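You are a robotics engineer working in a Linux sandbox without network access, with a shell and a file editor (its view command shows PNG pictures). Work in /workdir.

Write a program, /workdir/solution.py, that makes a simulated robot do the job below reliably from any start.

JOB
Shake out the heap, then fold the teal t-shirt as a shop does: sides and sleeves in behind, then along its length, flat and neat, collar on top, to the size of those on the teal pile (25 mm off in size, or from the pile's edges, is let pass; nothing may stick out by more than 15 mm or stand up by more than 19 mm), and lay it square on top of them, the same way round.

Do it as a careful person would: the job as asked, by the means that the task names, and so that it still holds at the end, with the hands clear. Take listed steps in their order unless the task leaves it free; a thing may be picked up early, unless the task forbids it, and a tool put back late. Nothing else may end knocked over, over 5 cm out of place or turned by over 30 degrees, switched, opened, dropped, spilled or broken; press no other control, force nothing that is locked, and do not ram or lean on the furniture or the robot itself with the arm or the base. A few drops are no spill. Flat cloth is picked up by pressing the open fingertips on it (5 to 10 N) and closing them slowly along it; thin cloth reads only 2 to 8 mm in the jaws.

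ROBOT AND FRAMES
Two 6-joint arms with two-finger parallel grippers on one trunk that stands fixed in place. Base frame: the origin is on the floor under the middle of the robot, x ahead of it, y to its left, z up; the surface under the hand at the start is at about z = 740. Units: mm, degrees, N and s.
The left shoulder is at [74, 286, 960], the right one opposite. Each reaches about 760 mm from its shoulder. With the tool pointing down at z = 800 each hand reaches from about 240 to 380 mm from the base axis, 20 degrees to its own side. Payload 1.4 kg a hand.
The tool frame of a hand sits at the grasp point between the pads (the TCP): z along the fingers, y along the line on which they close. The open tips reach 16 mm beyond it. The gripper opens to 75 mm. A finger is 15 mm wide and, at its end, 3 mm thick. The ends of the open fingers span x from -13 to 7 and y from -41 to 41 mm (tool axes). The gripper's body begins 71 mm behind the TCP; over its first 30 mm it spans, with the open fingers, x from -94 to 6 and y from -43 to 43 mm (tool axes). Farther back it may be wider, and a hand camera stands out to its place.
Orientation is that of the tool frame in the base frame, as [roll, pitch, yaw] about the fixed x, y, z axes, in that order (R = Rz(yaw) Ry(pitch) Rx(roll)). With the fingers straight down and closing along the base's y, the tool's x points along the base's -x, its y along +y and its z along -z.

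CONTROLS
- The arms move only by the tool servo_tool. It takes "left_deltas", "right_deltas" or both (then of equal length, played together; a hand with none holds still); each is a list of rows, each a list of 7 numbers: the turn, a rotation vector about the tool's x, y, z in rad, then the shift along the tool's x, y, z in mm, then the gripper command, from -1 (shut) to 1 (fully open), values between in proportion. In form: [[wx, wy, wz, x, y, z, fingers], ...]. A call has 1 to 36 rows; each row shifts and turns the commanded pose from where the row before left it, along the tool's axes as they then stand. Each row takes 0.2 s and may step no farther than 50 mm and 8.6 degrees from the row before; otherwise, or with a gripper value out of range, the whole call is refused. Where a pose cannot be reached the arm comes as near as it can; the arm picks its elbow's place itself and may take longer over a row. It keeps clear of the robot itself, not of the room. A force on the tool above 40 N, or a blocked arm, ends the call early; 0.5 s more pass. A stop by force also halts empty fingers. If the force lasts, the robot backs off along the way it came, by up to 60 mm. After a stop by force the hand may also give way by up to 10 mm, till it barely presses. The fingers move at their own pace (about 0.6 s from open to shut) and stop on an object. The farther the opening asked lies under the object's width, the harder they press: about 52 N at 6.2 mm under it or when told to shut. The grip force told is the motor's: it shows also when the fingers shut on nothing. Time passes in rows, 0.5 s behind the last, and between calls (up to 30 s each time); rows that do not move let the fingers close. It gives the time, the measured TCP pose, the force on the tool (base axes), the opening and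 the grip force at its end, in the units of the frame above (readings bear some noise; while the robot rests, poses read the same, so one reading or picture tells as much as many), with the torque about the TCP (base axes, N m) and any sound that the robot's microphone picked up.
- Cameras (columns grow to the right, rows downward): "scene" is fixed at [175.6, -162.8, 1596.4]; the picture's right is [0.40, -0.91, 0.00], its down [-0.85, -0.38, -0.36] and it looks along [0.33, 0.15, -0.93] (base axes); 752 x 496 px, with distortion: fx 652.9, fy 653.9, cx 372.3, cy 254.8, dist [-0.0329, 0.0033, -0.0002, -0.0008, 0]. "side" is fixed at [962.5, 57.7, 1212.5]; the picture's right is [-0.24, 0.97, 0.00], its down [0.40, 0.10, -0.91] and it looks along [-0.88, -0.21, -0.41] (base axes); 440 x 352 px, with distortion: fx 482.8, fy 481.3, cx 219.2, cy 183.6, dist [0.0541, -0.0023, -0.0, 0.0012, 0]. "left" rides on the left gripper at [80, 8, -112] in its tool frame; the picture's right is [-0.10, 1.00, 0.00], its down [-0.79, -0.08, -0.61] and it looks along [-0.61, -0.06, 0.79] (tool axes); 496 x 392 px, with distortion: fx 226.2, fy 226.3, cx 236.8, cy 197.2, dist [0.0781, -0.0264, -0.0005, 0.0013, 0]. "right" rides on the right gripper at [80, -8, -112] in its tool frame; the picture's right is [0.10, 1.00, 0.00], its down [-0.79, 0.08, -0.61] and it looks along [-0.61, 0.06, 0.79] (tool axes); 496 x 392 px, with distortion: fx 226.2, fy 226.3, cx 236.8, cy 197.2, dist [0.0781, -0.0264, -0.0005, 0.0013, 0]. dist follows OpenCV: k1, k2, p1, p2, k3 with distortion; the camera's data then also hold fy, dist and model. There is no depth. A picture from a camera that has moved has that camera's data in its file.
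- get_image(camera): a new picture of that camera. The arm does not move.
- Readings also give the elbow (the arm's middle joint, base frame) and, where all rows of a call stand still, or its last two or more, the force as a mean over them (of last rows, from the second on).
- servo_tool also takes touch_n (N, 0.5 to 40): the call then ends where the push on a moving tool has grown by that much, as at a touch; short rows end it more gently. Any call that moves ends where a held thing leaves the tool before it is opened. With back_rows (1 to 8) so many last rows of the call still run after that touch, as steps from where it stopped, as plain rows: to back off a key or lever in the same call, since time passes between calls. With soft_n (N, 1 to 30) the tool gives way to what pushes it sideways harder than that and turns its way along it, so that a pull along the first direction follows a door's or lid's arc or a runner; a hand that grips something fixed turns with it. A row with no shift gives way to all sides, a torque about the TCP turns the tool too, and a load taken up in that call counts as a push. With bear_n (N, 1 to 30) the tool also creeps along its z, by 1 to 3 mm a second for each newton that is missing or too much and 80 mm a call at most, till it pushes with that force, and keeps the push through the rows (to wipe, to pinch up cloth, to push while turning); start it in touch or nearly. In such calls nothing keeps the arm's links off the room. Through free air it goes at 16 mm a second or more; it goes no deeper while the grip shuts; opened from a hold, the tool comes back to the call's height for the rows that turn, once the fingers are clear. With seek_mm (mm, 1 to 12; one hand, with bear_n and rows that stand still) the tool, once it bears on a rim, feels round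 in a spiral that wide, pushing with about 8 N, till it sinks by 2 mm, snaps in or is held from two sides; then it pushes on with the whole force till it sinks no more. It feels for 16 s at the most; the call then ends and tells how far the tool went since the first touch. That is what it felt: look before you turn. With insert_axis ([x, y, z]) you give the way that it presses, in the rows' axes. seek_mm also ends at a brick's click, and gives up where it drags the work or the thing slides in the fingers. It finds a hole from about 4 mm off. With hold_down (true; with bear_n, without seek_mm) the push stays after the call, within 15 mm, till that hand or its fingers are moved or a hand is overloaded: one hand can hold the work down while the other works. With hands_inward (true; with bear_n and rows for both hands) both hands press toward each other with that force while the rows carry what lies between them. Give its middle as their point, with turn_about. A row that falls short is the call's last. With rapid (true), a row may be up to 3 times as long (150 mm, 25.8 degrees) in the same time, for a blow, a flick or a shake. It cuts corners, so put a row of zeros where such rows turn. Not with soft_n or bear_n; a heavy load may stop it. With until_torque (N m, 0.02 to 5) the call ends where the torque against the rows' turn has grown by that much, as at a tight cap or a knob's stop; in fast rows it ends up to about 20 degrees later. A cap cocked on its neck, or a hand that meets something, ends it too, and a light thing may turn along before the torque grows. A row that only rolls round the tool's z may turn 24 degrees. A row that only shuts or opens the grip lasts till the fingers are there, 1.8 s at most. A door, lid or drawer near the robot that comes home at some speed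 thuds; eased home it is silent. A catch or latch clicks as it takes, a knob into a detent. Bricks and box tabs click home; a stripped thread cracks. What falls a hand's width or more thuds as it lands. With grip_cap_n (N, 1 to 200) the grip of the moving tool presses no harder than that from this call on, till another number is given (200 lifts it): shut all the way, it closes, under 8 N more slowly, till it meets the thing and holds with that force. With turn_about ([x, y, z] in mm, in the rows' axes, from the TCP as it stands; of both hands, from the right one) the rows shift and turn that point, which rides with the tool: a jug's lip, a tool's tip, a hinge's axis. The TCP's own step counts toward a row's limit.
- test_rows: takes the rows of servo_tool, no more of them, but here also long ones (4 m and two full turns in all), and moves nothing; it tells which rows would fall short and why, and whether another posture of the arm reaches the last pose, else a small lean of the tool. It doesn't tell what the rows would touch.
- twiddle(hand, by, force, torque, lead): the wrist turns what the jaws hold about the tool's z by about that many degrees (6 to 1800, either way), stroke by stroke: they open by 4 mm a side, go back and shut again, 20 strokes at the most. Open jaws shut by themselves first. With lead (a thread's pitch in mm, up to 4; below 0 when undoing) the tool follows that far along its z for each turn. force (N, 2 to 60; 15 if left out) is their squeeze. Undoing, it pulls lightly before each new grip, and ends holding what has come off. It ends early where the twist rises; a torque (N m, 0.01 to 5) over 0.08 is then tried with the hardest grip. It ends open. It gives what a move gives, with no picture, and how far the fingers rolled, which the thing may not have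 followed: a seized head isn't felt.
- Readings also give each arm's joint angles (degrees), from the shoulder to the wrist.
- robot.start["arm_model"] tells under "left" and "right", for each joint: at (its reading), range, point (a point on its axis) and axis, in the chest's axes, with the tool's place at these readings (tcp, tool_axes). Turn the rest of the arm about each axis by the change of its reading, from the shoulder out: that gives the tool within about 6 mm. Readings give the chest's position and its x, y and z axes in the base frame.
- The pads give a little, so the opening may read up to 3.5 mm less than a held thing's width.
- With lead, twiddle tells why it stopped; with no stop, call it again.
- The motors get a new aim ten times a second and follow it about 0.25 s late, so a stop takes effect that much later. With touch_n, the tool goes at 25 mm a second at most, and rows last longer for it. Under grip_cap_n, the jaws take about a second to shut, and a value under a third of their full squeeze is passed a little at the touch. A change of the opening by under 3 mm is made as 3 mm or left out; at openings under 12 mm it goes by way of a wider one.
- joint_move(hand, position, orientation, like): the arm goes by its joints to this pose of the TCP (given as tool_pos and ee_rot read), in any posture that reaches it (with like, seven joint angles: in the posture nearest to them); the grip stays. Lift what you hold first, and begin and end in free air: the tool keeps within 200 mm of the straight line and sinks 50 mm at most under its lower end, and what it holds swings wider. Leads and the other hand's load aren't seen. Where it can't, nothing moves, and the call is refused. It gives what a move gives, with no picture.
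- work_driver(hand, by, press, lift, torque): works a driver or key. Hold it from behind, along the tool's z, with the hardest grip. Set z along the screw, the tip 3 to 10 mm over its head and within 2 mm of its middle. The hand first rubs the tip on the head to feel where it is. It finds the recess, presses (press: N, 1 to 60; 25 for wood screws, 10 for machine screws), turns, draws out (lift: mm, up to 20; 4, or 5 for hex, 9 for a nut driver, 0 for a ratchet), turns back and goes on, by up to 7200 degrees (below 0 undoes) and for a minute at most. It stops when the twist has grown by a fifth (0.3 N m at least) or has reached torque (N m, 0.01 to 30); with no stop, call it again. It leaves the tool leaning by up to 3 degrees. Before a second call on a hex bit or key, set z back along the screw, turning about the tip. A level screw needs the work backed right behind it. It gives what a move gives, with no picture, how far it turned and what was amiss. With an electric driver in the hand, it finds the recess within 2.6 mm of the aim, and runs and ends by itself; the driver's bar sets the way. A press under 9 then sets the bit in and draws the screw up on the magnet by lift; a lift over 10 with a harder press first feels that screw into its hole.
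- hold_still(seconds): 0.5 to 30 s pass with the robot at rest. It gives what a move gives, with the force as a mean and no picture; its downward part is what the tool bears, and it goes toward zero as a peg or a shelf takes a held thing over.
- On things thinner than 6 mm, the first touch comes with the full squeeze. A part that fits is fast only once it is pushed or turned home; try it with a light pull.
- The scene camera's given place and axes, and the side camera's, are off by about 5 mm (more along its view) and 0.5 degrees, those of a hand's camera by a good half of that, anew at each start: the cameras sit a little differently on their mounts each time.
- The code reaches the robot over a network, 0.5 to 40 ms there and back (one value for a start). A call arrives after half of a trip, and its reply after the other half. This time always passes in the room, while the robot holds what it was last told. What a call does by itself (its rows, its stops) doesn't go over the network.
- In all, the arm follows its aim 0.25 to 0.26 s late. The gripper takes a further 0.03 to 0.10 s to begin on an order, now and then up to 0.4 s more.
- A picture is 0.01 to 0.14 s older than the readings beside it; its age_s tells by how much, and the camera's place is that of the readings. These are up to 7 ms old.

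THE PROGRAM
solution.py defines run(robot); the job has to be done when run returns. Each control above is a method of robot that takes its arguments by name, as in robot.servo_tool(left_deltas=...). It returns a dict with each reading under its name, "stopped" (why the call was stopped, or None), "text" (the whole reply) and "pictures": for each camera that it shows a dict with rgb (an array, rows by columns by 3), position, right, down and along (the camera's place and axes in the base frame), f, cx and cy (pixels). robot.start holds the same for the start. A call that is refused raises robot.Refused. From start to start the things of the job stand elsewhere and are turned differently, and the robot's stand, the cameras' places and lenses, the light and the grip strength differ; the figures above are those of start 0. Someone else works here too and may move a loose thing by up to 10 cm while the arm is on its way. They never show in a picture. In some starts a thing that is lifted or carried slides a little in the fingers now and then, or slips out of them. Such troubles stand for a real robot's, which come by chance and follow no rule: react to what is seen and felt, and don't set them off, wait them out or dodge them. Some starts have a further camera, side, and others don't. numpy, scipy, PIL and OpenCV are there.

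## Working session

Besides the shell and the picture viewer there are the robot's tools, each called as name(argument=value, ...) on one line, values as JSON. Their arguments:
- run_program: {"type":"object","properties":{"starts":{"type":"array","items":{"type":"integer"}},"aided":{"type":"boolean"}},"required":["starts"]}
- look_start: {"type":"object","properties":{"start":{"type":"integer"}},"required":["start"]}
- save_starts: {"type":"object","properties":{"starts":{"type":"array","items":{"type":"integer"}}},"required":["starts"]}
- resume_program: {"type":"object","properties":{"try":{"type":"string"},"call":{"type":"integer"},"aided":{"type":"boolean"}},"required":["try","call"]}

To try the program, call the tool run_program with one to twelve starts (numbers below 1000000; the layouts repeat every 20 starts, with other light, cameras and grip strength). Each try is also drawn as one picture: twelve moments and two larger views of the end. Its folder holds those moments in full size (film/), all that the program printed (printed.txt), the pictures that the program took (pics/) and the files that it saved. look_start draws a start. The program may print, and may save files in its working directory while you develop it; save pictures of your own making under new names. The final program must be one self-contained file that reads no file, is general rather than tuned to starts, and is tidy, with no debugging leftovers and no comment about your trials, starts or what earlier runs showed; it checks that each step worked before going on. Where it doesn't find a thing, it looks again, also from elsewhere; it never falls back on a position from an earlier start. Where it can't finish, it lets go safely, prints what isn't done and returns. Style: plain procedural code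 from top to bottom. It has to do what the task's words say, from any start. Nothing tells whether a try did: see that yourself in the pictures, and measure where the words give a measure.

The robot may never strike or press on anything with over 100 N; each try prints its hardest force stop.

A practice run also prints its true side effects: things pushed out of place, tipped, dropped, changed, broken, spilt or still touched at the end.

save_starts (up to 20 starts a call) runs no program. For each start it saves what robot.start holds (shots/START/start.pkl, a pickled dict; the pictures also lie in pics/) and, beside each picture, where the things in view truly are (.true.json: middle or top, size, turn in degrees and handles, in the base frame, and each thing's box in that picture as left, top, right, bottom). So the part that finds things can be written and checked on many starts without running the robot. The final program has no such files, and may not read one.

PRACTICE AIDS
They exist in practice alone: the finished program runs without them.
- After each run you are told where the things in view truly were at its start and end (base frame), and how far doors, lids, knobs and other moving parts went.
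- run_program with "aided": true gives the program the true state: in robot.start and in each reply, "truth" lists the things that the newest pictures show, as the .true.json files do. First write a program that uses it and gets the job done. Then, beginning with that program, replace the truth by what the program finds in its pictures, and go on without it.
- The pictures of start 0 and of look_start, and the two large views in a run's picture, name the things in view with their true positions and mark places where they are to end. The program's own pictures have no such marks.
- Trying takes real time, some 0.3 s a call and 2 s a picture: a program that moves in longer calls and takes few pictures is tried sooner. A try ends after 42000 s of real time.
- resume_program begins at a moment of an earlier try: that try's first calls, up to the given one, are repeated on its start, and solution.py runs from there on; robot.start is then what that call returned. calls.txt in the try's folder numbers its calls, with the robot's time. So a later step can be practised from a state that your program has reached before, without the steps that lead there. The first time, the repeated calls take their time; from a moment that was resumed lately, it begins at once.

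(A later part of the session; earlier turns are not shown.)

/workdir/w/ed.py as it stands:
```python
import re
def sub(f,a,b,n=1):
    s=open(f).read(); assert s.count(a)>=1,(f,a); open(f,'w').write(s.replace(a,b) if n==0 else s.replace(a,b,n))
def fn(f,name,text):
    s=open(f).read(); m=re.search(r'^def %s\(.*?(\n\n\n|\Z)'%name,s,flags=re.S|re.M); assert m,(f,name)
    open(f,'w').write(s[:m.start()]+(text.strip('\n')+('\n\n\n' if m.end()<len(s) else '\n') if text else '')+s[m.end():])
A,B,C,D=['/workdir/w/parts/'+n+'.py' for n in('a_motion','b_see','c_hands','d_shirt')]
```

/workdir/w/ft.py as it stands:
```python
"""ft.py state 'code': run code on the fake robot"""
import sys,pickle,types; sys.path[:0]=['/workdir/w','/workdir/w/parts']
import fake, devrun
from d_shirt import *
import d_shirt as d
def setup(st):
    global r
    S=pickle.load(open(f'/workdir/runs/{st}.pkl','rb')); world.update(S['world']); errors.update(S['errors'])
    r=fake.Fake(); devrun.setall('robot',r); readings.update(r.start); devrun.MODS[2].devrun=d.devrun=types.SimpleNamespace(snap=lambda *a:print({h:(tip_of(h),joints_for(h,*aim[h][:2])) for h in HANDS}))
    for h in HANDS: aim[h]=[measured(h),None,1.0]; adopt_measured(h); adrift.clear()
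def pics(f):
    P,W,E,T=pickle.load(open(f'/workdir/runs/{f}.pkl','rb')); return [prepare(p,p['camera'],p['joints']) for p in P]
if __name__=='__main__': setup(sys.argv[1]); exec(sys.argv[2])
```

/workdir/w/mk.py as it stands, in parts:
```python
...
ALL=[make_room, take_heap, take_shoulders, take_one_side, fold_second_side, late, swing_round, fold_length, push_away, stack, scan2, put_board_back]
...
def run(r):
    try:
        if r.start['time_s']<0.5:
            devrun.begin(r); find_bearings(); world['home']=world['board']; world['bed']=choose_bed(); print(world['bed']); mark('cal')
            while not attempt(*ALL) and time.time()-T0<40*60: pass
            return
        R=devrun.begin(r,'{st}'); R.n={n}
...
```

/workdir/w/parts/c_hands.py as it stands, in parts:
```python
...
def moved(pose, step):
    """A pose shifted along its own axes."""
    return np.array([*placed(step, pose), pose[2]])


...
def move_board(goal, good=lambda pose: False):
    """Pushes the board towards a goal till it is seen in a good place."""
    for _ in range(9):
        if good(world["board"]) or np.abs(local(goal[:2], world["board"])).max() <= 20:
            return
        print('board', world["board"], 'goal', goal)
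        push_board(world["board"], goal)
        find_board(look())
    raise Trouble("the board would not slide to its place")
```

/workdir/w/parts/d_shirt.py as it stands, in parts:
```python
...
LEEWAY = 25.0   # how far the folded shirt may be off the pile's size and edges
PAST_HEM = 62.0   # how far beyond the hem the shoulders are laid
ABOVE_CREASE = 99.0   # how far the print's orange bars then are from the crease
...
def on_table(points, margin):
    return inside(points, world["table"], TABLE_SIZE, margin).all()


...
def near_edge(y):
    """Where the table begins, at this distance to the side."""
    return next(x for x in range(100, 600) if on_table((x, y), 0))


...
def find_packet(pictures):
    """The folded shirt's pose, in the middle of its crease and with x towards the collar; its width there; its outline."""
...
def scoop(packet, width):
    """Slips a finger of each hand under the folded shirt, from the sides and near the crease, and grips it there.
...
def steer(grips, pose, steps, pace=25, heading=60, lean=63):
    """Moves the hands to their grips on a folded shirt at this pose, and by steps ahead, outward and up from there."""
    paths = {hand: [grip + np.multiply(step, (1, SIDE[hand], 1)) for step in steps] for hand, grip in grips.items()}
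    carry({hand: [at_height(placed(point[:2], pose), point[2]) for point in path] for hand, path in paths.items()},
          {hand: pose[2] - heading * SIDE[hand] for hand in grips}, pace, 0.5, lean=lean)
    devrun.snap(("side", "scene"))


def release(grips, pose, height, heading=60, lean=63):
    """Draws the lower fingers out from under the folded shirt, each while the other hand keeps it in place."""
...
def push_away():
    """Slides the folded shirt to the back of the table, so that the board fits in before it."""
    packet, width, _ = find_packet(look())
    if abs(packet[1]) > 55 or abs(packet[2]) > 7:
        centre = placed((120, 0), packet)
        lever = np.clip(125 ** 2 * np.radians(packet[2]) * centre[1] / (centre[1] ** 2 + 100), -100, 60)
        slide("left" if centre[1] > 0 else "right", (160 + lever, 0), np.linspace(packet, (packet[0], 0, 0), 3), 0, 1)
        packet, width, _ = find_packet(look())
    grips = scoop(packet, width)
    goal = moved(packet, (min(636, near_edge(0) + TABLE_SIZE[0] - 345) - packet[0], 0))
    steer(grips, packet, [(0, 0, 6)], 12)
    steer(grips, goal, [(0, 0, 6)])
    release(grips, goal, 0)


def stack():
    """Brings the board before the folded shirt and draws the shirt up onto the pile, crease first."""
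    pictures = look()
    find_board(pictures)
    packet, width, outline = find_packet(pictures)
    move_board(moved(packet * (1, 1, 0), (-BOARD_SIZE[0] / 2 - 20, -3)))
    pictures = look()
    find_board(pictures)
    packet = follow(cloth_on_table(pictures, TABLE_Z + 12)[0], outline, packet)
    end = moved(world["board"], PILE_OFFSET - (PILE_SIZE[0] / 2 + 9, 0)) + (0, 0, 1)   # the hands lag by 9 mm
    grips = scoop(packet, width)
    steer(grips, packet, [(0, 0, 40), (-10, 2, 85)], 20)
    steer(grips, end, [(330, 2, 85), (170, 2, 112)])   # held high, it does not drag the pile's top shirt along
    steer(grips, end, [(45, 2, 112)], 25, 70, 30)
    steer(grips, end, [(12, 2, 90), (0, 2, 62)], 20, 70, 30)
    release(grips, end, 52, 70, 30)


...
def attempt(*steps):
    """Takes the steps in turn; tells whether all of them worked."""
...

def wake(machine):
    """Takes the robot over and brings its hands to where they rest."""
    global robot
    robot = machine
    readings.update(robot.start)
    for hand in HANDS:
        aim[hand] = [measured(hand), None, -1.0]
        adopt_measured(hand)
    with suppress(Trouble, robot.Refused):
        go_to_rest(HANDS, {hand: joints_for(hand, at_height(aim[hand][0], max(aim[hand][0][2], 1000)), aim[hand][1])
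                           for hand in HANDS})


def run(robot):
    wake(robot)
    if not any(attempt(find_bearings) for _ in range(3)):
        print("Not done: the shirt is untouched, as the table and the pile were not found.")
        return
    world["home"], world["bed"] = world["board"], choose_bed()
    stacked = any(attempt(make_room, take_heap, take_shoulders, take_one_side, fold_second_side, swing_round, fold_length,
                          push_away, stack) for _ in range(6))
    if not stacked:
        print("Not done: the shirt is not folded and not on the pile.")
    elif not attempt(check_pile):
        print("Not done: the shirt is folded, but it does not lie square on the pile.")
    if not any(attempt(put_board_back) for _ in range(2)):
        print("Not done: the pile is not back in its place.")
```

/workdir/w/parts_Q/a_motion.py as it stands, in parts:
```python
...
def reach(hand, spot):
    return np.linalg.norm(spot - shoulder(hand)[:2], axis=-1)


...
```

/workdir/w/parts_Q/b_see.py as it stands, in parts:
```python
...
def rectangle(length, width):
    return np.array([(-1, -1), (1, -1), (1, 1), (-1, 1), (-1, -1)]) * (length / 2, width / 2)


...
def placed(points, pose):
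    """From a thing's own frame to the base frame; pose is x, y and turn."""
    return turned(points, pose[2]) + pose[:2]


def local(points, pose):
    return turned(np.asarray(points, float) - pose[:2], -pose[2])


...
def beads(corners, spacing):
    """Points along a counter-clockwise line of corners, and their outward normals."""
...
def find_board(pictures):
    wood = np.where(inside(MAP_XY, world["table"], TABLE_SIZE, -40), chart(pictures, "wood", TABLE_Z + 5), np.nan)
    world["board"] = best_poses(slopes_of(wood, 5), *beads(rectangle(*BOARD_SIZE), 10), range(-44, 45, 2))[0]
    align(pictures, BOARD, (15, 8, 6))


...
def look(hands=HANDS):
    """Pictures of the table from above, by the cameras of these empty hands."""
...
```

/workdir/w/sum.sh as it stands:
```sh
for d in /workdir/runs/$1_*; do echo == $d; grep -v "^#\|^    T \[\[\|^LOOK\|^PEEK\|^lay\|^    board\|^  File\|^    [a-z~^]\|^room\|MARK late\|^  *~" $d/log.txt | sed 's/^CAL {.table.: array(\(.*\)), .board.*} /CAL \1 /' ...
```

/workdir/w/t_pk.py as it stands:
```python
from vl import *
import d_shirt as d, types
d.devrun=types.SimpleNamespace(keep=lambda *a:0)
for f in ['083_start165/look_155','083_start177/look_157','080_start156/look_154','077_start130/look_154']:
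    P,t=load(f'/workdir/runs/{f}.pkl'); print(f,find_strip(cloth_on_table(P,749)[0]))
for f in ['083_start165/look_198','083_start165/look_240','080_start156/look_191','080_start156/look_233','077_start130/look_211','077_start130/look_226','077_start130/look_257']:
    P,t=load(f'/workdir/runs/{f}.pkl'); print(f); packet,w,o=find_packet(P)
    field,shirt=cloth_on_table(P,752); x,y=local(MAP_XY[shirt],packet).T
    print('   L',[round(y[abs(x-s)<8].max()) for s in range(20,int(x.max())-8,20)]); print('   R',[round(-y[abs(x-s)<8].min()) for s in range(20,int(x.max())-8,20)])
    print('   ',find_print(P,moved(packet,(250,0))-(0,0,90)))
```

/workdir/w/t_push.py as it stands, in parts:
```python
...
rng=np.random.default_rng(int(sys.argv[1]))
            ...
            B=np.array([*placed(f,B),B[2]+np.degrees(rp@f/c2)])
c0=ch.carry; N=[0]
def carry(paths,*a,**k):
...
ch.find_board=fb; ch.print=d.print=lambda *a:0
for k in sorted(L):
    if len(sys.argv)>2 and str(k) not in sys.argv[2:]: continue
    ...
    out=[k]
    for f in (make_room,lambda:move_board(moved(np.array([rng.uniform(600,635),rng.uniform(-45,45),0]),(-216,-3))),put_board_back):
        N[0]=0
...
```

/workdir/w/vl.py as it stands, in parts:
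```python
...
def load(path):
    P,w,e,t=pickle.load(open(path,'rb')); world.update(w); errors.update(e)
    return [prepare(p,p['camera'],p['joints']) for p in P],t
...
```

```bash
cd /workdir/w; python3 - <<'E'
from ed import *
sub(C,'for _ in range(9):','for _ in range(12):')
sub(D,'''def stack():
    """Brings the board before the folded shirt and draws the shirt up onto the pile, crease first."""
    pictures = look()
    find_board(pictures)
    packet, width, outline = find_packet(pictures)
    move_board(moved(packet * (1, 1, 0), (-BOARD_SIZE[0] / 2 - 20, -3)))
''','''def fetch_board(packet):
    """Pushes the board round the folded shirt's corner till it lies before the crease."""
    goal = moved(packet * (1, 1, 0), (-BOARD_SIZE[0] / 2 - 20, -3))
    move_board(moved(goal, (-15, -325)), lambda pose: placed(rectangle(*BOARD_SIZE), pose)[2, 0] < packet[0] - 8)
    move_board(goal)


def stack():
    """Brings the board before the folded shirt and draws the shirt up onto the pile, crease first."""
    pictures = look()
    find_board(pictures)
    packet, width, outline = find_packet(pictures)
    fetch_board(packet)
''')
s=open('t_push.py').read()
s=s.replace("lambda:move_board(moved(np.array([rng.uniform(600,635),rng.uniform(-45,45),0]),(-216,-3)))","fetch")
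s=s.replace("for k in sorted(L):","""def fetch():
    global PK
    PK=np.array([min(636,near_edge(0)+455)-rng.uniform(0,20),rng.uniform(-45,45),0]); DEEP[0]=-99; fetch_board(PK); out.append(f'deep {DEEP[0]:.0f}'); PK=None
for k in sorted(L):""")
s=s.replace("B=None;","B=None; PK=None; DEEP=[0];")
s=s.replace("c0=ch.carry","""            if PK is not None:
                q=local(placed(beads(rectangle(392,322),8)[0],B),PK); DEEP[0]=max(DEEP[0],np.minimum(q[:,0],143-abs(q[:,1])).max())
c0=ch.carry""")
open('t_push.py','w').write(s)
E
for s in 2 3 4; do python3 t_push.py $s 0 6 10 12 13 14 16 18 19; done
```

```text
0 1 [ 266. -669.   -1.] deep -18 3 [406.  18.   2.] 3 [ 353. -513.  -10.] err [ 2. -1.  3.]
6 1 [ 393. -615.    2.] deep -20 3 [402.  12.   0.] 2 [ 443. -496.    4.] err [ 3. -2.  0.]
10 1 [ 470. -600.    5.] deep -11 7 [416. -37.   2.] 2 [ 499. -400.   15.] err [ 1. -4.  0.]
12 1 [ 533. -598.    4.] deep 17 7 [422.   7.   0.] 2 [ 545. -386.   10.] err [-6. -6. -3.]
13 1 [ 560. -597.    7.] 0 [ 560. -597.    7.] !! the board's edge is out of reach err [ -23. -253.  -10.]
14 1 [ 508. -597.    2.] deep -1 9 [404.   4.  -0.] 2 [ 512. -389.    8.] err [-6. -4. -1.]
16 1 [ 399. -612.   -1.] deep -15 3 [404.   8.   1.] 2 [ 476. -484.  -13.] err [-0. -5. -5.]
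18 2 [ 492. -596.    5.] deep -4 7 [397. -25.  -1.] 2 [ 502. -426.   17.] err [-7. -1. -2.]
19 1 [ 546. -605.    5.] deep 24 9 [406.  11.  -1.] 2 [ 524. -363.   14.] err [-17.  11.  -5.]
0 1 [ 276. -683.   -2.] deep -22 3 [404.  20.   2.] 3 [ 364. -515.   -8.] err [5. 5. 6.]
6 1 [ 388. -607.    2.] deep -12 3 [419.  -2.   3.] 2 [ 429. -495.    4.] err [-2. -3.  0.]
10 1 [ 477. -597.    4.] deep -10 7 [417. -37.   1.] 2 [ 497. -393.   11.] err [-9.  0. -4.]
12 1 [ 529. -599.    7.] deep 13 9 [407. -39.   1.] 2 [ 531. -372.   10.] err [-14.  10.  -4.]
13 1 [ 546. -585.    8.] deep 4 8 [420.  34.   1.] 2 [ 552. -340.   13.] err [-18.   6.  -4.]
14 1 [ 512. -601.    5.] deep -2 7 [401.  32.  -1.] 2 [ 505. -382.    7.] err [-13.   2.  -3.]
16 1 [ 394. -606.   -2.] deep -13 3 [410.  44.   3.] 2 [ 470. -461.   -9.] err [ 5.  8. -1.]
18 1 [ 505. -587.    5.] deep -8 7 [420.  40.   1.] 2 [ 510. -415.   15.] err [-6.  1. -3.]
19 1 [ 526. -588.    5.] deep 27 8 [400.  25.  -1.] 2 [ 527. -370.   13.] err [-17.   5.  -6.]
0 1 [ 269. -671.   -1.] deep -6 3 [425. -21.  -1.] 2 [ 363. -522.  -13.] err [0. 3. 1.]
6 1 [ 402. -607.    1.] deep -18 3 [409. -27.   1.] 2 [ 445. -501.    3.] err [ 1. -5. -1.]
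10 1 [ 467. -597.    5.] deep -10 7 [400. -29.  -0.] 2 [ 487. -384.   11.] err [-15.   6.  -4.]
12 1 [ 527. -598.    4.] deep 15 8 [406. -19.  -2.] 2 [ 530. -371.   13.] err [-15.  11.  -1.]
13 1 [ 535. -598.    7.] deep 13 9 [409. -29.   2.] 2 [ 569. -349.   11.] err [-6.  2. -4.]
14 1 [ 519. -610.    6.] deep -1 9 [399. -13.  -1.] 2 [ 520. -379.    6.] err [-2.  2. -3.]
16 1 [ 397. -611.   -1.] deep -11 3 [418.  37.  -2.] 2 [ 489. -470.   -6.] err [8. 2. 2.]
18 2 [ 492. -604.    6.] deep -5 7 [416.  23.  -1.] 2 [ 503. -413.   12.] err [-14.   2.  -7.]
19 1 [ 536. -593.    8.] deep 2 7 [407.  32.   2.] 2 [ 535. -373.   16.] err [-13.  -1.  -4.]
```

```bash
cd /workdir/w; python3 - <<'E'
from ed import *
fn(D,'board_places','')
fn(D,'make_room','''
def make_room():
    """Slides the board to the right till it is clear of the bed, but well on the table and still in reach."""
    def effort(x):
        return max(reach("right", (x, y - BOARD_SIZE[1] / 2)), 570) + 0.3 * abs(x - world["home"][0])

    collar = world["bed"][1] + COLLAR
    y = collar - 55 - BOARD_SIZE[1] / 2
    x = min((x for x in range(250, 700, 5) if on_table((x, y), 105)), key=effort)
    move_board(np.array([x, y, 0.0]),
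               lambda pose: placed(rectangle(*BOARD_SIZE), pose)[:, 1].max() < collar - 28 and pose[0] < x + 35)
''')
E
for s in 2 3 4; do python3 t_push.py $s; done | sort -n
```

```text
0 1 [ 290. -662.   -1.] deep -15 3 [420. -17.   1.] 2 [ 366. -518.  -12.] err [3. 7. 2.]
0 1 [ 290. -673.   -2.] deep -22 3 [405.  20.   2.] 3 [ 364. -515.   -8.] err [5. 5. 6.]
0 1 [ 296. -660.   -1.] deep -18 3 [407.  18.   2.] 3 [ 353. -513.  -10.] err [ 2. -1.  3.]
1 1 [ 354. -595.   -2.] deep -12 3 [420.  -3.   2.] 2 [ 368. -502.   -5.] err [7. 6. 4.]
1 1 [ 363. -601.   -1.] deep -19 3 [403.  13.  -0.] 2 [ 384. -495.   -4.] err [15. 14.  4.]
1 1 [ 370. -608.   -2.] deep -18 3 [409. -28.   1.] 2 [ 382. -513.   -6.] err [ 9. -2.  2.]
2 1 [ 388. -612.   -0.] deep -15 3 [417. -44.   1.] 2 [ 390. -541.    5.] err [ 3. -4.  0.]
2 1 [ 391. -604.    1.] deep -9 3 [404. -31.   2.] 2 [ 386. -526.    5.] err [-5.  4.  1.]
2 1 [ 400. -611.   -0.] deep -20 3 [416. -29.  -0.] 2 [ 393. -527.    2.] err [-2.  6. -3.]
4 1 [ 314. -672.   -1.] deep -4 3 [424. -26.  -4.] 3 [ 345. -601.   -7.] err [ 1. -5. -1.]
4 1 [ 319. -661.   -1.] deep -25 3 [392.  25.   2.] 3 [ 352. -602.   -2.] err [ 6. -3.  3.]
4 1 [ 323. -650.    1.] deep -17 3 [405.  10.   1.] 3 [ 351. -596.   -5.] err [ 5.  3. -1.]
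5 1 [ 322. -614.   -3.] deep -21 3 [400.  24.  -0.] 3 [ 332. -550.  -10.] err [-1. -4.  2.]
5 1 [ 333. -605.   -3.] deep -18 3 [412. -54.  -1.] 2 [ 357. -544.  -10.] err [16. -1.  2.]
5 1 [ 339. -630.   -4.] deep -18 3 [418.  34.  -1.] 3 [ 346. -551.   -9.] err [ 1. -5.  2.]
6 1 [ 397. -598.    3.] deep -21 3 [400. -27.   0.] 2 [ 428. -491.    0.] err [-6. -3. -4.]
6 1 [ 397. -608.    1.] deep -19 3 [418.  -2.   0.] 2 [ 441. -485.    3.] err [6. 0. 0.]
6 1 [ 399. -604.    1.] deep -18 3 [402. -21.   1.] 2 [ 432. -498.    4.] err [ 3. -3.  0.]
7 1 [ 325. -642.    1.] deep -18 3 [403.  17.   1.] 3 [ 326. -589.    2.] err [ -4. -10.   1.]
7 1 [ 327. -645.   -0.] deep -15 3 [402. -30.  -2.] 3 [ 335. -583.    1.] err [-1. -2. -0.]
7 1 [ 329. -643.    0.] deep -22 3 [396.  -7.  -2.] 3 [ 332. -574.    1.] err [ 0. -1.  0.]
8 1 [ 388. -607.   -1.] deep -19 3 [395.  47.   0.] 3 [ 402. -539.   -7.] err [ 2. -5.  2.]
8 1 [ 389. -602.   -1.] deep -11 3 [388. -38.  -2.] 2 [ 405. -542.   -6.] err [  4. -17.   1.]
8 1 [ 391. -603.   -2.] deep -10 3 [385. -35.   3.] 2 [ 416. -529.   -3.] err [17.  5.  4.]
9 1 [ 356. -605.   -6.] deep -23 3 [398.  11.  -0.] 3 [ 359. -583.   -9.] err [ -0. -13.   1.]
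9 1 [ 362. -597.   -8.] deep -3 3 [408.  -7.   0.] 3 [ 366. -568.   -8.] err [ 3. -0.  3.]
9 1 [ 363. -606.   -8.] deep 0 3 [419.  31.  -0.] 3 [ 367. -577.  -11.] err [ 3. -9.  0.]
10 2 [ 423. -599.    3.] deep 18 3 [405. -11.  -1.] 2 [ 497. -391.    9.] err [-8.  0. -5.]
10 3 [ 403. -601.    1.] deep -13 3 [414.   4.   3.] 2 [ 491. -394.   11.] err [-4.  3. -4.]
10 3 [ 410. -596.    0.] deep -9 3 [403.  -1.  -2.] 2 [ 496. -394.   10.] err [-5.  5. -4.]
12 1 [ 465. -587.    7.] deep -23 3 [398.  44.   1.] 2 [ 538. -382.   12.] err [-8.  3. -2.]
12 1 [ 466. -595.    7.] deep -8 5 [410.  25.  -0.] 2 [ 542. -396.    8.] err [ -6. -10.  -5.]
12 1 [ 473. -589.    6.] deep -15 8 [405.   7.  -2.] 2 [ 526. -370.   10.] err [-19.  10.  -4.]
13 4 [ 416. -616.   -0.] deep -16 3 [406. -38.  -1.] 2 [ 565. -329.    9.] err [-12.  10.  -8.]
13 4 [ 422. -617.    1.] deep -11 3 [410.  17.   1.] 2 [ 563. -338.   13.] err [-13.   3.  -4.]
13 4 [ 449. -614.    1.] deep -10 7 [415.  15.  -0.] 2 [ 552. -335.   12.] err [-19.  12.  -5.]
14 1 [ 448. -596.    4.] deep 6 5 [414.  39.  -2.] 2 [ 513. -379.    9.] err [-8.  2. -0.]
14 1 [ 453. -594.    3.] deep -4 7 [404.  40.  -1.] 2 [ 507. -401.    7.] err [ -5. -11.  -3.]
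14 1 [ 454. -597.    2.] deep -14 5 [407.  28.  -2.] 2 [ 511. -382.    9.] err [-9.  5. -1.]
15 1 [ 394. -612.    0.] deep -18 3 [415. -29.  -1.] 2 [ 411. -538.    1.] err [ -5. -13.  -4.]
15 1 [ 397. -602.    1.] deep -22 3 [412.  39.   1.] 3 [ 415. -533.    2.] err [-0. -4. -2.]
15 1 [ 398. -598.    2.] deep -12 3 [421.  35.  -0.] 3 [ 409. -540.    3.] err [ 1. -7. -2.]
16 1 [ 385. -612.   -0.] deep -17 3 [410.  19.  -1.] 2 [ 476. -481.   -8.] err [ 6. -7. -0.]
16 1 [ 400. -612.   -3.] deep 3 3 [404. -34.   0.] 2 [ 483. -479.   -7.] err [ 2. -5. -0.]
16 1 [ 408. -611.    1.] deep -17 3 [405.  46.  -0.] 2 [ 479. -468.   -9.] err [-6.  5. -2.]
17 1 [ 398. -603.    1.] deep -13 3 [403.   1.  -1.] 3 [ 414. -535.    0.] err [ 3. -3. -4.]
17 1 [ 398. -606.    1.] deep -15 3 [411.  -5.  -2.] 2 [ 405. -512.    1.] err [-10.  20.  -4.]
17 1 [ 400. -596.    4.] deep -20 3 [399.   2.   1.] 3 [ 417. -535.    5.] err [ 2. -6. -2.]
18 3 [ 409. -606.    1.] deep -12 3 [409.  50.   2.] 2 [ 492. -414.   10.] err [-20.   0.  -9.]
18 4 [ 412. -607.    1.] deep -7 3 [401.  34.   0.] 2 [ 502. -420.   13.] err [-10.  -1.  -6.]
18 4 [ 416. -598.    1.] deep -12 3 [418. -17.   2.] 2 [ 510. -422.   15.] err [-7. -4. -3.]
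19 2 [ 459. -592.    6.] deep -7 6 [420. -23.   2.] 2 [ 536. -376.   13.] err [-2. -3. -5.]
19 3 [ 449. -603.    0.] deep -15 7 [401. -22.   0.] 2 [ 530. -368.   13.] err [-13.   5.  -7.]
19 3 [ 459. -596.    2.] deep -14 4 [406.  58.  -2.] 2 [ 525. -363.   15.] err [-14.   6.  -5.]
```

```bash
cd /workdir/w; python3 - <<'E'
from ed import *
fn(D,'fetch_board','''
def fetch_board(packet):
    """Pushes the board round the folded shirt's corner till it lies before the crease."""
    def in_line(pose):
        return pose[1] > packet[1] - 450 and placed(rectangle(*BOARD_SIZE), pose)[2, 0] < packet[0] - 5

    goal = moved(packet * (1, 1, 0), (-BOARD_SIZE[0] / 2 - 22, -3))
    move_board(moved(goal, (-25, -300)), in_line)
    move_board(goal)
''')
E
for s in 2 3 4 5; do python3 t_push.py $s 0 4 8 9 10 12 13 14 16 18 19; done | sort -n
```

```text
0 1 [ 284. -670.   -3.] deep -19 4 [411.  28.   1.] 3 [ 365. -516.  -10.] err [ 3. -2.  4.]
0 1 [ 290. -662.   -1.] deep -17 3 [417. -15.   1.] 2 [ 366. -517.  -12.] err [3. 8. 2.]
0 1 [ 290. -673.   -2.] deep -24 3 [403.  20.   1.] 3 [ 363. -515.   -8.] err [5. 5. 6.]
0 1 [ 296. -660.   -1.] deep -21 3 [404.  18.   2.] 3 [ 353. -511.  -10.] err [3. 0. 3.]
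4 1 [ 320. -653.   -0.] deep -13 3 [418.  -1.   3.] 3 [ 343. -601.   -2.] err [ 2. -1.  3.]
4 1 [ 320. -660.   -1.] deep -21 3 [401. -12.  -0.] 3 [ 349. -604.   -6.] err [ 4. -4. -0.]
4 1 [ 324. -673.   -1.] deep -20 3 [404. -28.   2.] 3 [ 357. -606.   -5.] err [ 4. -3.  0.]
4 1 [ 326. -660.    0.] deep -9 3 [407.  13.  -2.] 3 [ 348. -611.   -4.] err [-1. -9.  1.]
8 1 [ 390. -586.   -2.] deep -9 3 [396.  46.   0.] 3 [ 396. -521.   -9.] err [ 2. -4. -0.]
8 1 [ 390. -597.   -1.] deep -23 3 [387.  35.   0.] 3 [ 403. -532.   -8.] err [ 4.  1. -1.]
8 1 [ 390. -606.   -1.] deep -16 3 [398.   5.  -2.] 3 [ 401. -539.   -7.] err [ 0. -9. -0.]
8 1 [ 391. -602.    1.] deep -21 3 [389.  29.   1.] 3 [ 397. -534.   -8.] err [ 2. -3. -0.]
9 0 [ 365. -579.  -10.] deep -11 3 [414.  43.   0.] 3 [ 367. -583.   -7.] err [ 2. -4.  3.]
9 1 [ 360. -600.   -9.] deep -6 3 [418.  16.  -2.] 3 [ 366. -575.   -8.] err [4. 3. 3.]
9 1 [ 360. -606.   -5.] deep -17 3 [399. -39.  -1.] 3 [ 368. -577.  -12.] err [ 2. -6. -2.]
9 1 [ 363. -600.   -8.] deep -8 3 [420.  42.  -3.] 3 [ 367. -571.   -9.] err [ 4. -4.  1.]
10 3 [ 395. -605.   -1.] deep -22 3 [410. -32.  -0.] 2 [ 496. -405.   11.] err [-6. -5. -3.]
10 3 [ 400. -603.    1.] deep -21 3 [406. -11.  -1.] 2 [ 490. -392.   11.] err [-9.  3. -4.]
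10 3 [ 404. -598.    3.] deep -22 3 [399. -10.  -1.] 2 [ 499. -400.   10.] err [-4. -7. -4.]
10 3 [ 406. -601.    2.] deep -22 3 [410. -14.  -0.] 2 [ 506. -405.   11.] err [-2. -9. -4.]
12 1 [ 466. -582.    6.] deep -22 4 [402.  42.   0.] 2 [ 533. -379.   10.] err [-11.   6.  -3.]
12 1 [ 467. -588.    6.] deep -2 5 [410. -14.   1.] 2 [ 538. -392.   12.] err [-2. -8. -1.]
12 1 [ 470. -583.    7.] deep -4 5 [414. -21.  -2.] 2 [ 531. -371.    6.] err [-13.  10.  -7.]
12 1 [ 476. -590.    5.] deep 11 6 [418. -12.  -3.] 2 [ 526. -374.    9.] err [-15.  10.  -5.]
13 4 [ 445. -603.   -2.] deep -15 4 [411.  35.  -2.] 2 [ 558. -332.   15.] err [-14.  11.  -2.]
13 4 [ 447. -614.   -0.] deep -9 6 [407.  46.  -0.] 2 [ 548. -328.   10.] err [-21.  16.  -7.]
13 4 [ 454. -618.   -4.] deep 0 7 [401.  46.  -1.] 2 [ 566. -338.   13.] err [-13.   4.  -3.]
13 6 [ 432. -610.   -3.] deep -5 7 [403. -41.  -0.] 2 [ 561. -335.    9.] err [-13.   9.  -8.]
14 1 [ 448. -606.    4.] deep -7 5 [398. -31.  -2.] 2 [ 510. -376.    5.] err [-6.  6. -3.]
14 1 [ 453. -597.    4.] deep -3 6 [417. -30.  -1.] 2 [ 510. -382.    8.] err [-8.  5. -1.]
14 1 [ 453. -600.    8.] deep -11 4 [419.  -8.  -1.] 2 [ 516. -384.    6.] err [-3. -5. -3.]
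14 1 [ 460. -595.    8.] deep -5 5 [408. -27.  -3.] 2 [ 518. -373.    9.] err [-11.   7.  -2.]
16 1 [ 393. -617.   -2.] deep -18 3 [397.  39.  -2.] 2 [ 475. -458.   -3.] err [-1. 13.  4.]
16 1 [ 396. -612.   -3.] deep -20 3 [409.  24.   2.] 2 [ 482. -480.   -5.] err [12. -4.  2.]
16 1 [ 401. -607.    1.] deep -18 3 [403.  35.   3.] 2 [ 482. -468.   -3.] err [ 6. -0.  5.]
16 1 [ 406. -606.    0.] deep -19 3 [417. -14.  -0.] 2 [ 482. -486.   -8.] err [  3. -12.  -0.]
18 2 [ 438. -591.    5.] deep -7 6 [403. -21.  -0.] 2 [ 486. -404.   14.] err [-22.  13.  -5.]
18 2 [ 440. -597.    7.] deep -2 4 [416. -28.  -1.] 2 [ 498. -415.   15.] err [-10.   2.  -5.]
18 4 [ 401. -604.    1.] deep -17 3 [410. -15.   0.] 2 [ 495. -412.   13.] err [-15.   9.  -6.]
18 4 [ 412. -601.    1.] deep -18 3 [405. -23.   1.] 2 [ 491. -408.   18.] err [-16.   3.  -1.]
19 1 [ 475. -577.    9.] deep -11 5 [418.  16.   0.] 2 [ 521. -367.   15.] err [-16.   3.  -4.]
19 2 [ 457. -599.    4.] deep -11 6 [410. -31.  -0.] 2 [ 531. -364.   12.] err [-8.  6. -7.]
19 2 [ 467. -596.   11.] deep -7 4 [415. -31.  -1.] 2 [ 524. -361.   13.] err [-11.   4.  -6.]
19 3 [ 460. -609.    2.] deep -9 5 [413.  -7.  -1.] 2 [ 532. -362.   14.] err [-15.   8.  -4.]
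```

```bash
cd /workdir/w; python3 - <<'E'
from ed import *
sub(D,'PAST_HEM = 62.0','PAST_HEM = 33.0')
sub(D,'''    grips = scoop(packet, width)
    goal = moved(packet, (min(636, near_edge(0) + TABLE_SIZE[0] - 345) - packet[0], 0))
    steer(grips, packet, [(0, 0, 6)], 12)
    steer(grips, goal, [(0, 0, 6)])
    release(grips, goal, 0)
''','''    goal = moved(packet, (min(636, near_edge(0) + TABLE_SIZE[0] - 345) - packet[0], 0))
    if goal[0] - packet[0] > 35:
        grips = scoop(packet, width)
        steer(grips, packet, [(0, 0, 6)], 12)
        steer(grips, goal, [(0, 0, 6)])
        release(grips, goal, 0)
''')
sub(D,'''def wake(machine):''','''def insist(step, times=2):
    return any(attempt(step) for _ in range(times))


def wake(machine):''')
sub(D,'if not any(attempt(find_bearings) for _ in range(3)):','if not insist(find_bearings, 3):')
sub(D,'''    stacked = any(attempt(make_room, take_heap, take_shoulders, take_one_side, fold_second_side, swing_round, fold_length,
                          push_away, stack) for _ in range(6))''','''    stacked = any(attempt(make_room, take_heap, take_shoulders, take_one_side, fold_second_side, swing_round, fold_length)
                  and insist(push_away) and insist(stack) for _ in range(6))''')
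sub(D,'if not any(attempt(put_board_back) for _ in range(2)):','if not insist(put_board_back):')
sub('mk.py','while not attempt(*ALL) and time.time()-T0<40*60: pass\n','''while not (attempt(*ALL[:8]) and insist(push_away) and insist(stack) and attempt(scan2) and insist(put_board_back)) and time.time()-T0<40*60: pass
''')
E
cat > /tmp/a1.py <<'E'
from vl import *
import d_shirt as d, types
d.devrun=types.SimpleNamespace(keep=lambda *a:0)
P,t=load('/workdir/runs/084_start180/look_243.pkl'); find_packet(P)
E
PYTHONPATH=$PYTHONPATH:/workdir/w python3 /tmp/a1.py; python3 t_pk.py | grep -v '^   [LR]' | cut -c1-200; cd ..; python3 w/mk.py 075_start86 84 'pass'
```

```text
packet [622.1   8.8  -1.6] 112.5 -0.06539178348594067 [[-143, -145, -146, -148, -148, -146, -146, -145, -144, -144, -144, -144, -143, -130], [145, 146, 147, 146, 147, 147, 147, 147, 147, 142, 142, 140, 138, 136]]
end [716.9 282.6 -30.8] 0.6588235294117647
083_start165/look_155 (array([724.8, 277.5, -32.5]), array([721.1, 279.7, -31.2]))
end [805.1 271.4 -43.2] 0.6823529411764706
083_start177/look_157 (array([786.7, 288.2, -41. ]), array([771.4, 300.7, -37.7]))
end [734.8 309.4 -34. ] 0.7176470588235294
080_start156/look_154 (array([767.6, 285.7, -37.8]), array([752.9, 296.5, -34.8]))
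end [789.6 278.  -43.1] 0.7764705882352941
077_start130/look_154 (array([824.2, 242.2, -48.4]), array([785.6, 280.5, -40.6]))
083_start165/look_198
packet [449.7  20.1   5.9] 112.0 0.20222672064777314 [[-144, -144, -145, -146, -146, -147, -147, -148, -150, -150, -149, -144, -143, -142], [143, 144, 144, 145, 146, 148, 148, 148, 149, 151, 147, 145,
    (112.0, 0.20222672064777314)
083_start165/look_240
packet [601.4  13.6  10.4] 110.0 0.15030364372469646 [[-141, -143, -143, -144, -145, -147, -147, -147, -149, -149, -148, -145, -143, -142], [138, 142, 145, 151, 152, 152, 151, 151, 150, 151, 149, 146,
    (110.0, 0.15030364372469646)
080_start156/look_191
packet [446.5  42.3  -3.4] 93.0 -0.041172595520422774 [[-140, -143, -143, -143, -143, -144, -144, -144, -145, -144, -142, -140, -137, -136], [139, 141, 145, 146, 146, 146, 146, 146, 144, 142, 140, 140
    (93.0, -0.041172595520422774)
080_start156/look_233
packet [606.8  35.1  -4.4] 87.0 -0.08949964763918303 [[-139, -141, -144, -144, -146, -146, -147, -146, -147, -147, -144, -141, -137, -134], [140, 141, 143, 146, 147, 146, 147, 147, 145, 142, 141, 140,
    (87.0, -0.08949964763918303)
077_start130/look_211
packet [322.5 125.9  -0.1] 101.0 -0.026653561517114354 [[-140, -140, -143, -144, -148, -153, -156, -160, -164, -167, -168, -168, -167, -125], [141, 141, 142, 142, 142, 142, 143, 143, 144, 145, 146, 14
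Traceback (most recent call last):
  File "/workdir/w/t_pk.py", line 7, in <module>
    P,t=load(f'/workdir/runs/{f}.pkl'); print(f); packet,w,o=find_packet(P)
                                                             ~~~~~~~~~~~^^^
  File "/workdir/w/parts/d_shirt.py", line 486, in find_packet
    raise Trouble("the shirt is not folded neatly to the size of the pile")
a_motion.Trouble: the shirt is not folded neatly to the size of the pile
```

run_program(starts=[203,213], aided=true)

```text
start 203: the program ran to its end; ended at 593 s after 460 calls; force stops 0; side effects: shirt pile was pushed out of place; picture: runs/085_start203/film.png
truly, at the start (base frame, mm): teal t-shirt middle [503.0, -74.0, 784.0], its own corners (two of the hem, then the upper outer ends) [[500.0, 20.0, 744.0], [521.0, -86.0, 742.0], [382.0, 13.0, 752.0], [566.0, -8.0, 741.0]], the middle of its top edge [465.0, -182.0, 745.0], 12% lying open; folded teal t-shirt middle [392.0, -472.0, 777.0], turned -86.0 degrees; folded teal t-shirt middle [398.0, -477.0, 758.0], turned -89.0 degrees; shirt board middle [400.0, -475.0, 744.0], turned -88.0 degrees; smoked cupboard door middle [-67.0, 484.0, 1228.0], turned to 0.0 degrees (shut 0.0, open 110.0)
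truly, at the end (base frame, mm): teal t-shirt middle [329.0, -637.0, 799.0], its own corners (two of the hem, then the upper outer ends) [[440.0, -635.0, 798.0], [390.0, -705.0, 789.0], [423.0, -602.0, 819.0], [378.0, -658.0, 796.0]], the middle of its top edge [512.0, -639.0, 789.0], 29% lying open; shirt board middle [387.0, -465.0, 744.0], turned -95.0 degrees
truly, parts that move: smoked cupboard door turns from 0 (shut) to 110 (open) degrees: 0 at the start, 0 to 0 on the way, 0 at the end

start 213: the program ran to its end; ended at 751 s after 561 calls; force stops 1, the hardest at 46 N; side effects: shirt pile was pushed out of place; shirt board was pushed out of place; picture: runs/085_start213/film.png
truly, at the start (base frame, mm): teal t-shirt middle [526.0, 46.0, 784.0], its own corners (two of the hem, then the upper outer ends) [[502.0, 137.0, 744.0], [546.0, 39.0, 742.0], [388.0, 103.0, 752.0], [573.0, 125.0, 741.0]], the middle of its top edge [514.0, -67.0, 745.0], 12% lying open; folded teal t-shirt middle [569.0, -344.0, 777.0], turned -72.0 degrees; folded teal t-shirt middle [576.0, -347.0, 758.0], turned -75.0 degrees; shirt board middle [578.0, -345.0, 744.0], turned -73.0 degrees
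truly, at the end (base frame, mm): teal t-shirt middle [774.0, 45.0, 753.0], its own corners (two of the hem, then the upper outer ends) [[889.0, 100.0, 749.0], [907.0, -20.0, 748.0], [842.0, 99.0, 751.0], [748.0, 111.0, 755.0]], the middle of its top edge [950.0, 54.0, 742.0], 29% lying open; folded teal t-shirt middle [397.0, 138.0, 777.0], turned -99.0 degrees; folded teal t-shirt middle [402.0, 131.0, 758.0], turned -102.0 degrees
truly, parts that move: smoked cupboard door turns from 0 (shut) to 110 (open) degrees: 0 at the start, 0 to 0 on the way, 0 at the end
```

```bash
cd /workdir; sh w/sum.sh 085 230
```

```text
== /workdir/runs/085_start203
CALSHARE 0.9739776951672863
CAL [ 563.4, -334.9,   -3.1] [-1.1 -1.9  0.4]
[445. 290.   0.]
MARK cal 24 18:06:47
board [ 398.9 -476.9    2.4] goal [ 395. -599.    0.]
MARK make_room 36 18:07:16
MARK take_heap 48 18:08:05
diagonal 779.3900010126506
sleeve [906.4 197.4 -47.3] 0.9801980198019802
neck [905.5 195.9 -46.9] 0.8043478260869565 [ 2.8 -4.1]
MARK take_shoulders 85 18:18:16
shoulders 414.06153578628516
corner [ 429.5 -135.5] [429.1 -53.9] -147.03076789314258
side 607.2504862473161
MARK take_one_side 116 18:25:53
inspect [682.1 296.1  -3.5] 1.0 [690.2 284.5  -2.9] 0.9111111111111111
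print 0.0
fold [(161.0, -100), (153.0, -500)] slack [ 0.3 12.7] [682.1 296.1  -2.1]
strip [684.2 299.2  -3.3] [684.2 299.2  -3.3]
MARK fold_second_side 133 18:28:19
widths [270.5, 279.5, 280.0]
swing [809.5 255.6 -46.8] 0
MARK swing_round 148 18:29:51
end [790.  273.1 -42.3] 0.8705882352941177
lane 117.75 {'left': -644.5, 'right': -649.0} [776.7 284.7 -40.4] [768.2 291.4 -37.9] 275.5
follow [650.7  -7.7 -90. ] [647.8  34.8 -76.1] 0.6486486486486487
stroke {'left': -104.86494498042289, 'right': 125.53641019386944} -320.0 [591.1  63.8 -37.9] [647.8  34.8 -82.3]
overlap -40 57.5 3.5102157409200148
overlap 22.25 87.5 -0.5753804496557157
overlap 45.25 {'left': 2.4125815791892022, 'right': -2.4125815791892022}
overlap (93.5, 0.021217154938084952)
MARK fold_length 192 18:37:26
push_away: an edge of the shirt is not where it should be
packet [430.4  -3.8  10.7] 98.0 -0.024312896405919913 [[-144, -145, -145, -145, -146, -146, -146, -145, -142, -140, -137, -132, -131, -130], [129, 143, 143, 141, 140, 140, 145, 144, 140, 139, 137, 135, 131, 127]]
packet [447.1   9.2  -0.9] 97.0 -0.04824826336454219 [[-144, -145, -145, -145, -145, -145, -145, -143, -140, -138, -135, -131, -130, -130], [130, 142, 144, 143, 141, 141, 141, 140, 139, 138, 137, 134, 130, 127]]
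grips {'left': array([ 34. , 106.4, 741.4]), 'right': array([  37.6, -109.2,  743.2])}
MARK push_away 262 18:44:51
packet [626.7  15.7  -3.2] 95.5 -0.10435540069686362 [[-143, -142, -143, -142, -142, -143, -144, -144, -141, -139, -135, -129, -131, -131], [118, 143, 143, 145, 142, 142, 142, 141, 140, 139, 137, 134, 131, 128]]
board [ 398.8 -603.8    2.1] goal [ 383.7 -287.3   -0. ]
board [ 393.3 -361.4   -0.6] goal [408.7  12.7  -0. ]
board [ 406.5 -119.7   -0.7] goal [408.7  12.7  -0. ]
follow [626.7  15.7  -3.2] [626.5  15.7  -3.2] 1.0
grips {'left': array([ 36.2, 101.5, 745. ]), 'right': array([  40.5, -105.4,  745.1])}
MARK stack 353 18:55:45
JUDGE corners [[-146, 152, 33], [-196, -131, 13], [145, -124, 22], [147, 130, 18]] neck [163, 17, 2] middle [-22, 0, 14] top 41.0 own [[90, 13, 12], [46, -62, 6], [68, 47, 30], [30, -17, 13]] pile in board [-6.7  4.2] 0.7889383299
pile [-1.9 23.6 23.4 16.4] 100.0 0.1810975609756095
MARK check_pile 362 18:56:03
MARK scan2 362 18:56:03
board [406.2  12.   -0.9] goal [ 398.9 -476.9    2.4]
board [404.7 -14.9  -1.2] goal [ 398.9 -476.9    2.4]
board [404.8 -18.   -1.2] goal [ 398.9 -476.9    2.4]
board [404.5 -18.5  -1.2] goal [ 398.9 -476.9    2.4]
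board [404.9 -18.7  -1.2] goal [ 398.9 -476.9    2.4]
   !! left hand out of reach, approached as far as the arm can: row 3 (row 3: the arm can't take that pose from this posture; short by 13.0 mm and 1.0 degrees)
board [404.5 -18.5  -1.2] goal [ 398.9 -476.9    2.4]
board [ 400.  -242.    -4.6] goal [ 398.9 -476.9    2.4]
board [ 378.5 -475.9   -5.4] goal [ 398.9 -476.9    2.4]
MARK put_board_back 460 19:06:59
011 036 043 056 077 101 123 140 155 174 178 182 189 199 212 227 269 281 293 305 312 362 374 386 398 410 424 436 448 460 
== /workdir/runs/085_start213
CALSHARE 0.9934272300469483
CAL [ 645.7, -193.3,    9.9] [-0.8  0.8 -0.3]
[445. 290.   0.]
MARK cal 24 18:06:47
board [ 577.2 -344.2   16.7] goal [ 420. -599.    0.]
board [ 517.5 -545.1    4.5] goal [ 420. -599.    0.]
board [ 495.5 -579.8    0. ] goal [ 420. -599.    0.]
board [ 483.  -516.9   -7.3] goal [ 420. -599.    0.]
MARK make_room 72 18:08:23
MARK take_heap 84 18:10:00
diagonal 774.6031555286222
sleeve [899.5 278.5 -44.4] 0.9603960396039604
neck [902.1 273.4 -44.5] 0.782608695652174 [ 1.6 -4.5]
take_shoulders: stopped in row 3 (right hand): the force on the tool passed its limit at 46 N (the readings are from after the stop); the commanded pose is now the measured one
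MARK make_room 127 18:17:44
MARK take_heap 140 18:18:26
diagonal 784.5552012279986
sleeve [ 926.9 -191.4 -135.1] 0.9900990099009901
neck [ 937.4 -176.8 -133.9] 0.9565217391304348 [3.5 3.5]
MARK take_shoulders 194 18:29:09
shoulders 392.58198235142794
corner [ 352.8 -123.3] [346.5 -42.2] -136.29099117571397
side 657.6836388560157
   !! right hand out of reach, approached as far as the arm can: row 1 (row 1: the arm is stretched; short by 0.0 mm and 4.0 degrees)
MARK take_one_side 227 18:36:51
inspect [703.3 320.2  -1.2] 0.9322033898305084 [654.2 321.7   0.6] 0.9555555555555556
print 0.33699059561128525
side 648.9168355981174
inspect [678.3 307.8   4.8] 0.9830508474576272 [741.4 300.8  -4. ] 0.9777777777777777
print 0.0
fold [(154.0, -100), (153.0, -500)] slack [-30.2  -7.5] [678.3 307.8   1.5]
strip [671.5 308.    1.3] [671.5 308.   -1.3]
MARK fold_second_side 267 18:42:40
widths [284.5, 286.0, 280.0]
swing [801.7 259.  -47.3] 0
MARK swing_round 282 18:44:31
end [815.3 257.6 -46.1] 0.6705882352941176
lane 112.25 {'left': -643.5, 'right': -659.0} [768.  300.9 -39.4] [760.8 306.4 -37.4] 288.5
follow [646.9  10.4 -90. ] [653.   30.3 -86.2] 0.9436619718309859
stroke {'left': -99.85981095567871, 'right': 118.93738893188623} -320.0 [590.2  82.9 -37.4] [653.   30.3 -86.5]
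overlap -40 100.0 9.138377377043035
overlap -40.0 102.5 6.867508067073346
overlap -40.0 {'left': 12.543057491289272, 'right': -12.543057491289272}
overlap (104.0, 0.053358722956000276)
MARK fold_length 325 18:54:15
packet [350.9   7.8   4.1] 104.5 0.05647840531561436 [[-155, -156, -152, -144, -144, -145, -147, -148, -148, -148, -148, -148, -148, -135], [155, 154, 155, 155, 154, 154, 155, 155, 156, 158, 157, 149, 147, 143]]
grips {'left': array([ 34.5, 124.6, 741. ]), 'right': array([  35.7, -126.5,  743.1])}
MARK push_away 367 19:00:04
packet [615.3  35.6   1.6] 103.0 0.08461538461538448 [[-153, -154, -155, -153, -151, -149, -149, -148, -147, -146, -147, -146, -147, -136], [149, 154, 155, 154, 154, 153, 153, 153, 154, 156, 157, 151, 146, 145]]
board [ 433.2 -606.7   -2.1] goal [ 372.3 -267.4    0. ]
board [ 427.6 -567.2   -3.4] goal [ 372.3 -267.4    0. ]
board [ 398.2 -317.9   -6. ] goal [397.3  32.6   0. ]
board [406.2 -73.4  -3.6] goal [397.3  32.6   0. ]
board [406.  -69.7  -3.6] goal [397.3  32.6   0. ]
board [403.4 -30.7  -3.6] goal [397.3  32.6   0. ]
board [403.8 -30.9  -3.6] goal [397.3  32.6   0. ]
board [403.6 -31.3  -3.4] goal [397.3  32.6   0. ]
board [403.4 -30.7  -3.6] goal [397.3  32.6   0. ]
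board [403.7 -30.4  -3.7] goal [397.3  32.6   0. ]
board [403.9 -30.1  -3.6] goal [397.3  32.6   0. ]
board [403.6 -29.7  -3.7] goal [397.3  32.6   0. ]
board [404.  -30.3  -3.6] goal [397.3  32.6   0. ]
board [404.  -29.6  -3.6] goal [397.3  32.6   0. ]
stack: the board would not slide to its place
stack: an edge of the shirt is not where it should be
011 036 048 060 072 079 092 113 134 152 166 186 210 234 257 274 289 307 311 315 322 332 374 386 398 410 422 434 446 458 470 482 494 506 518 530 542 555 
```

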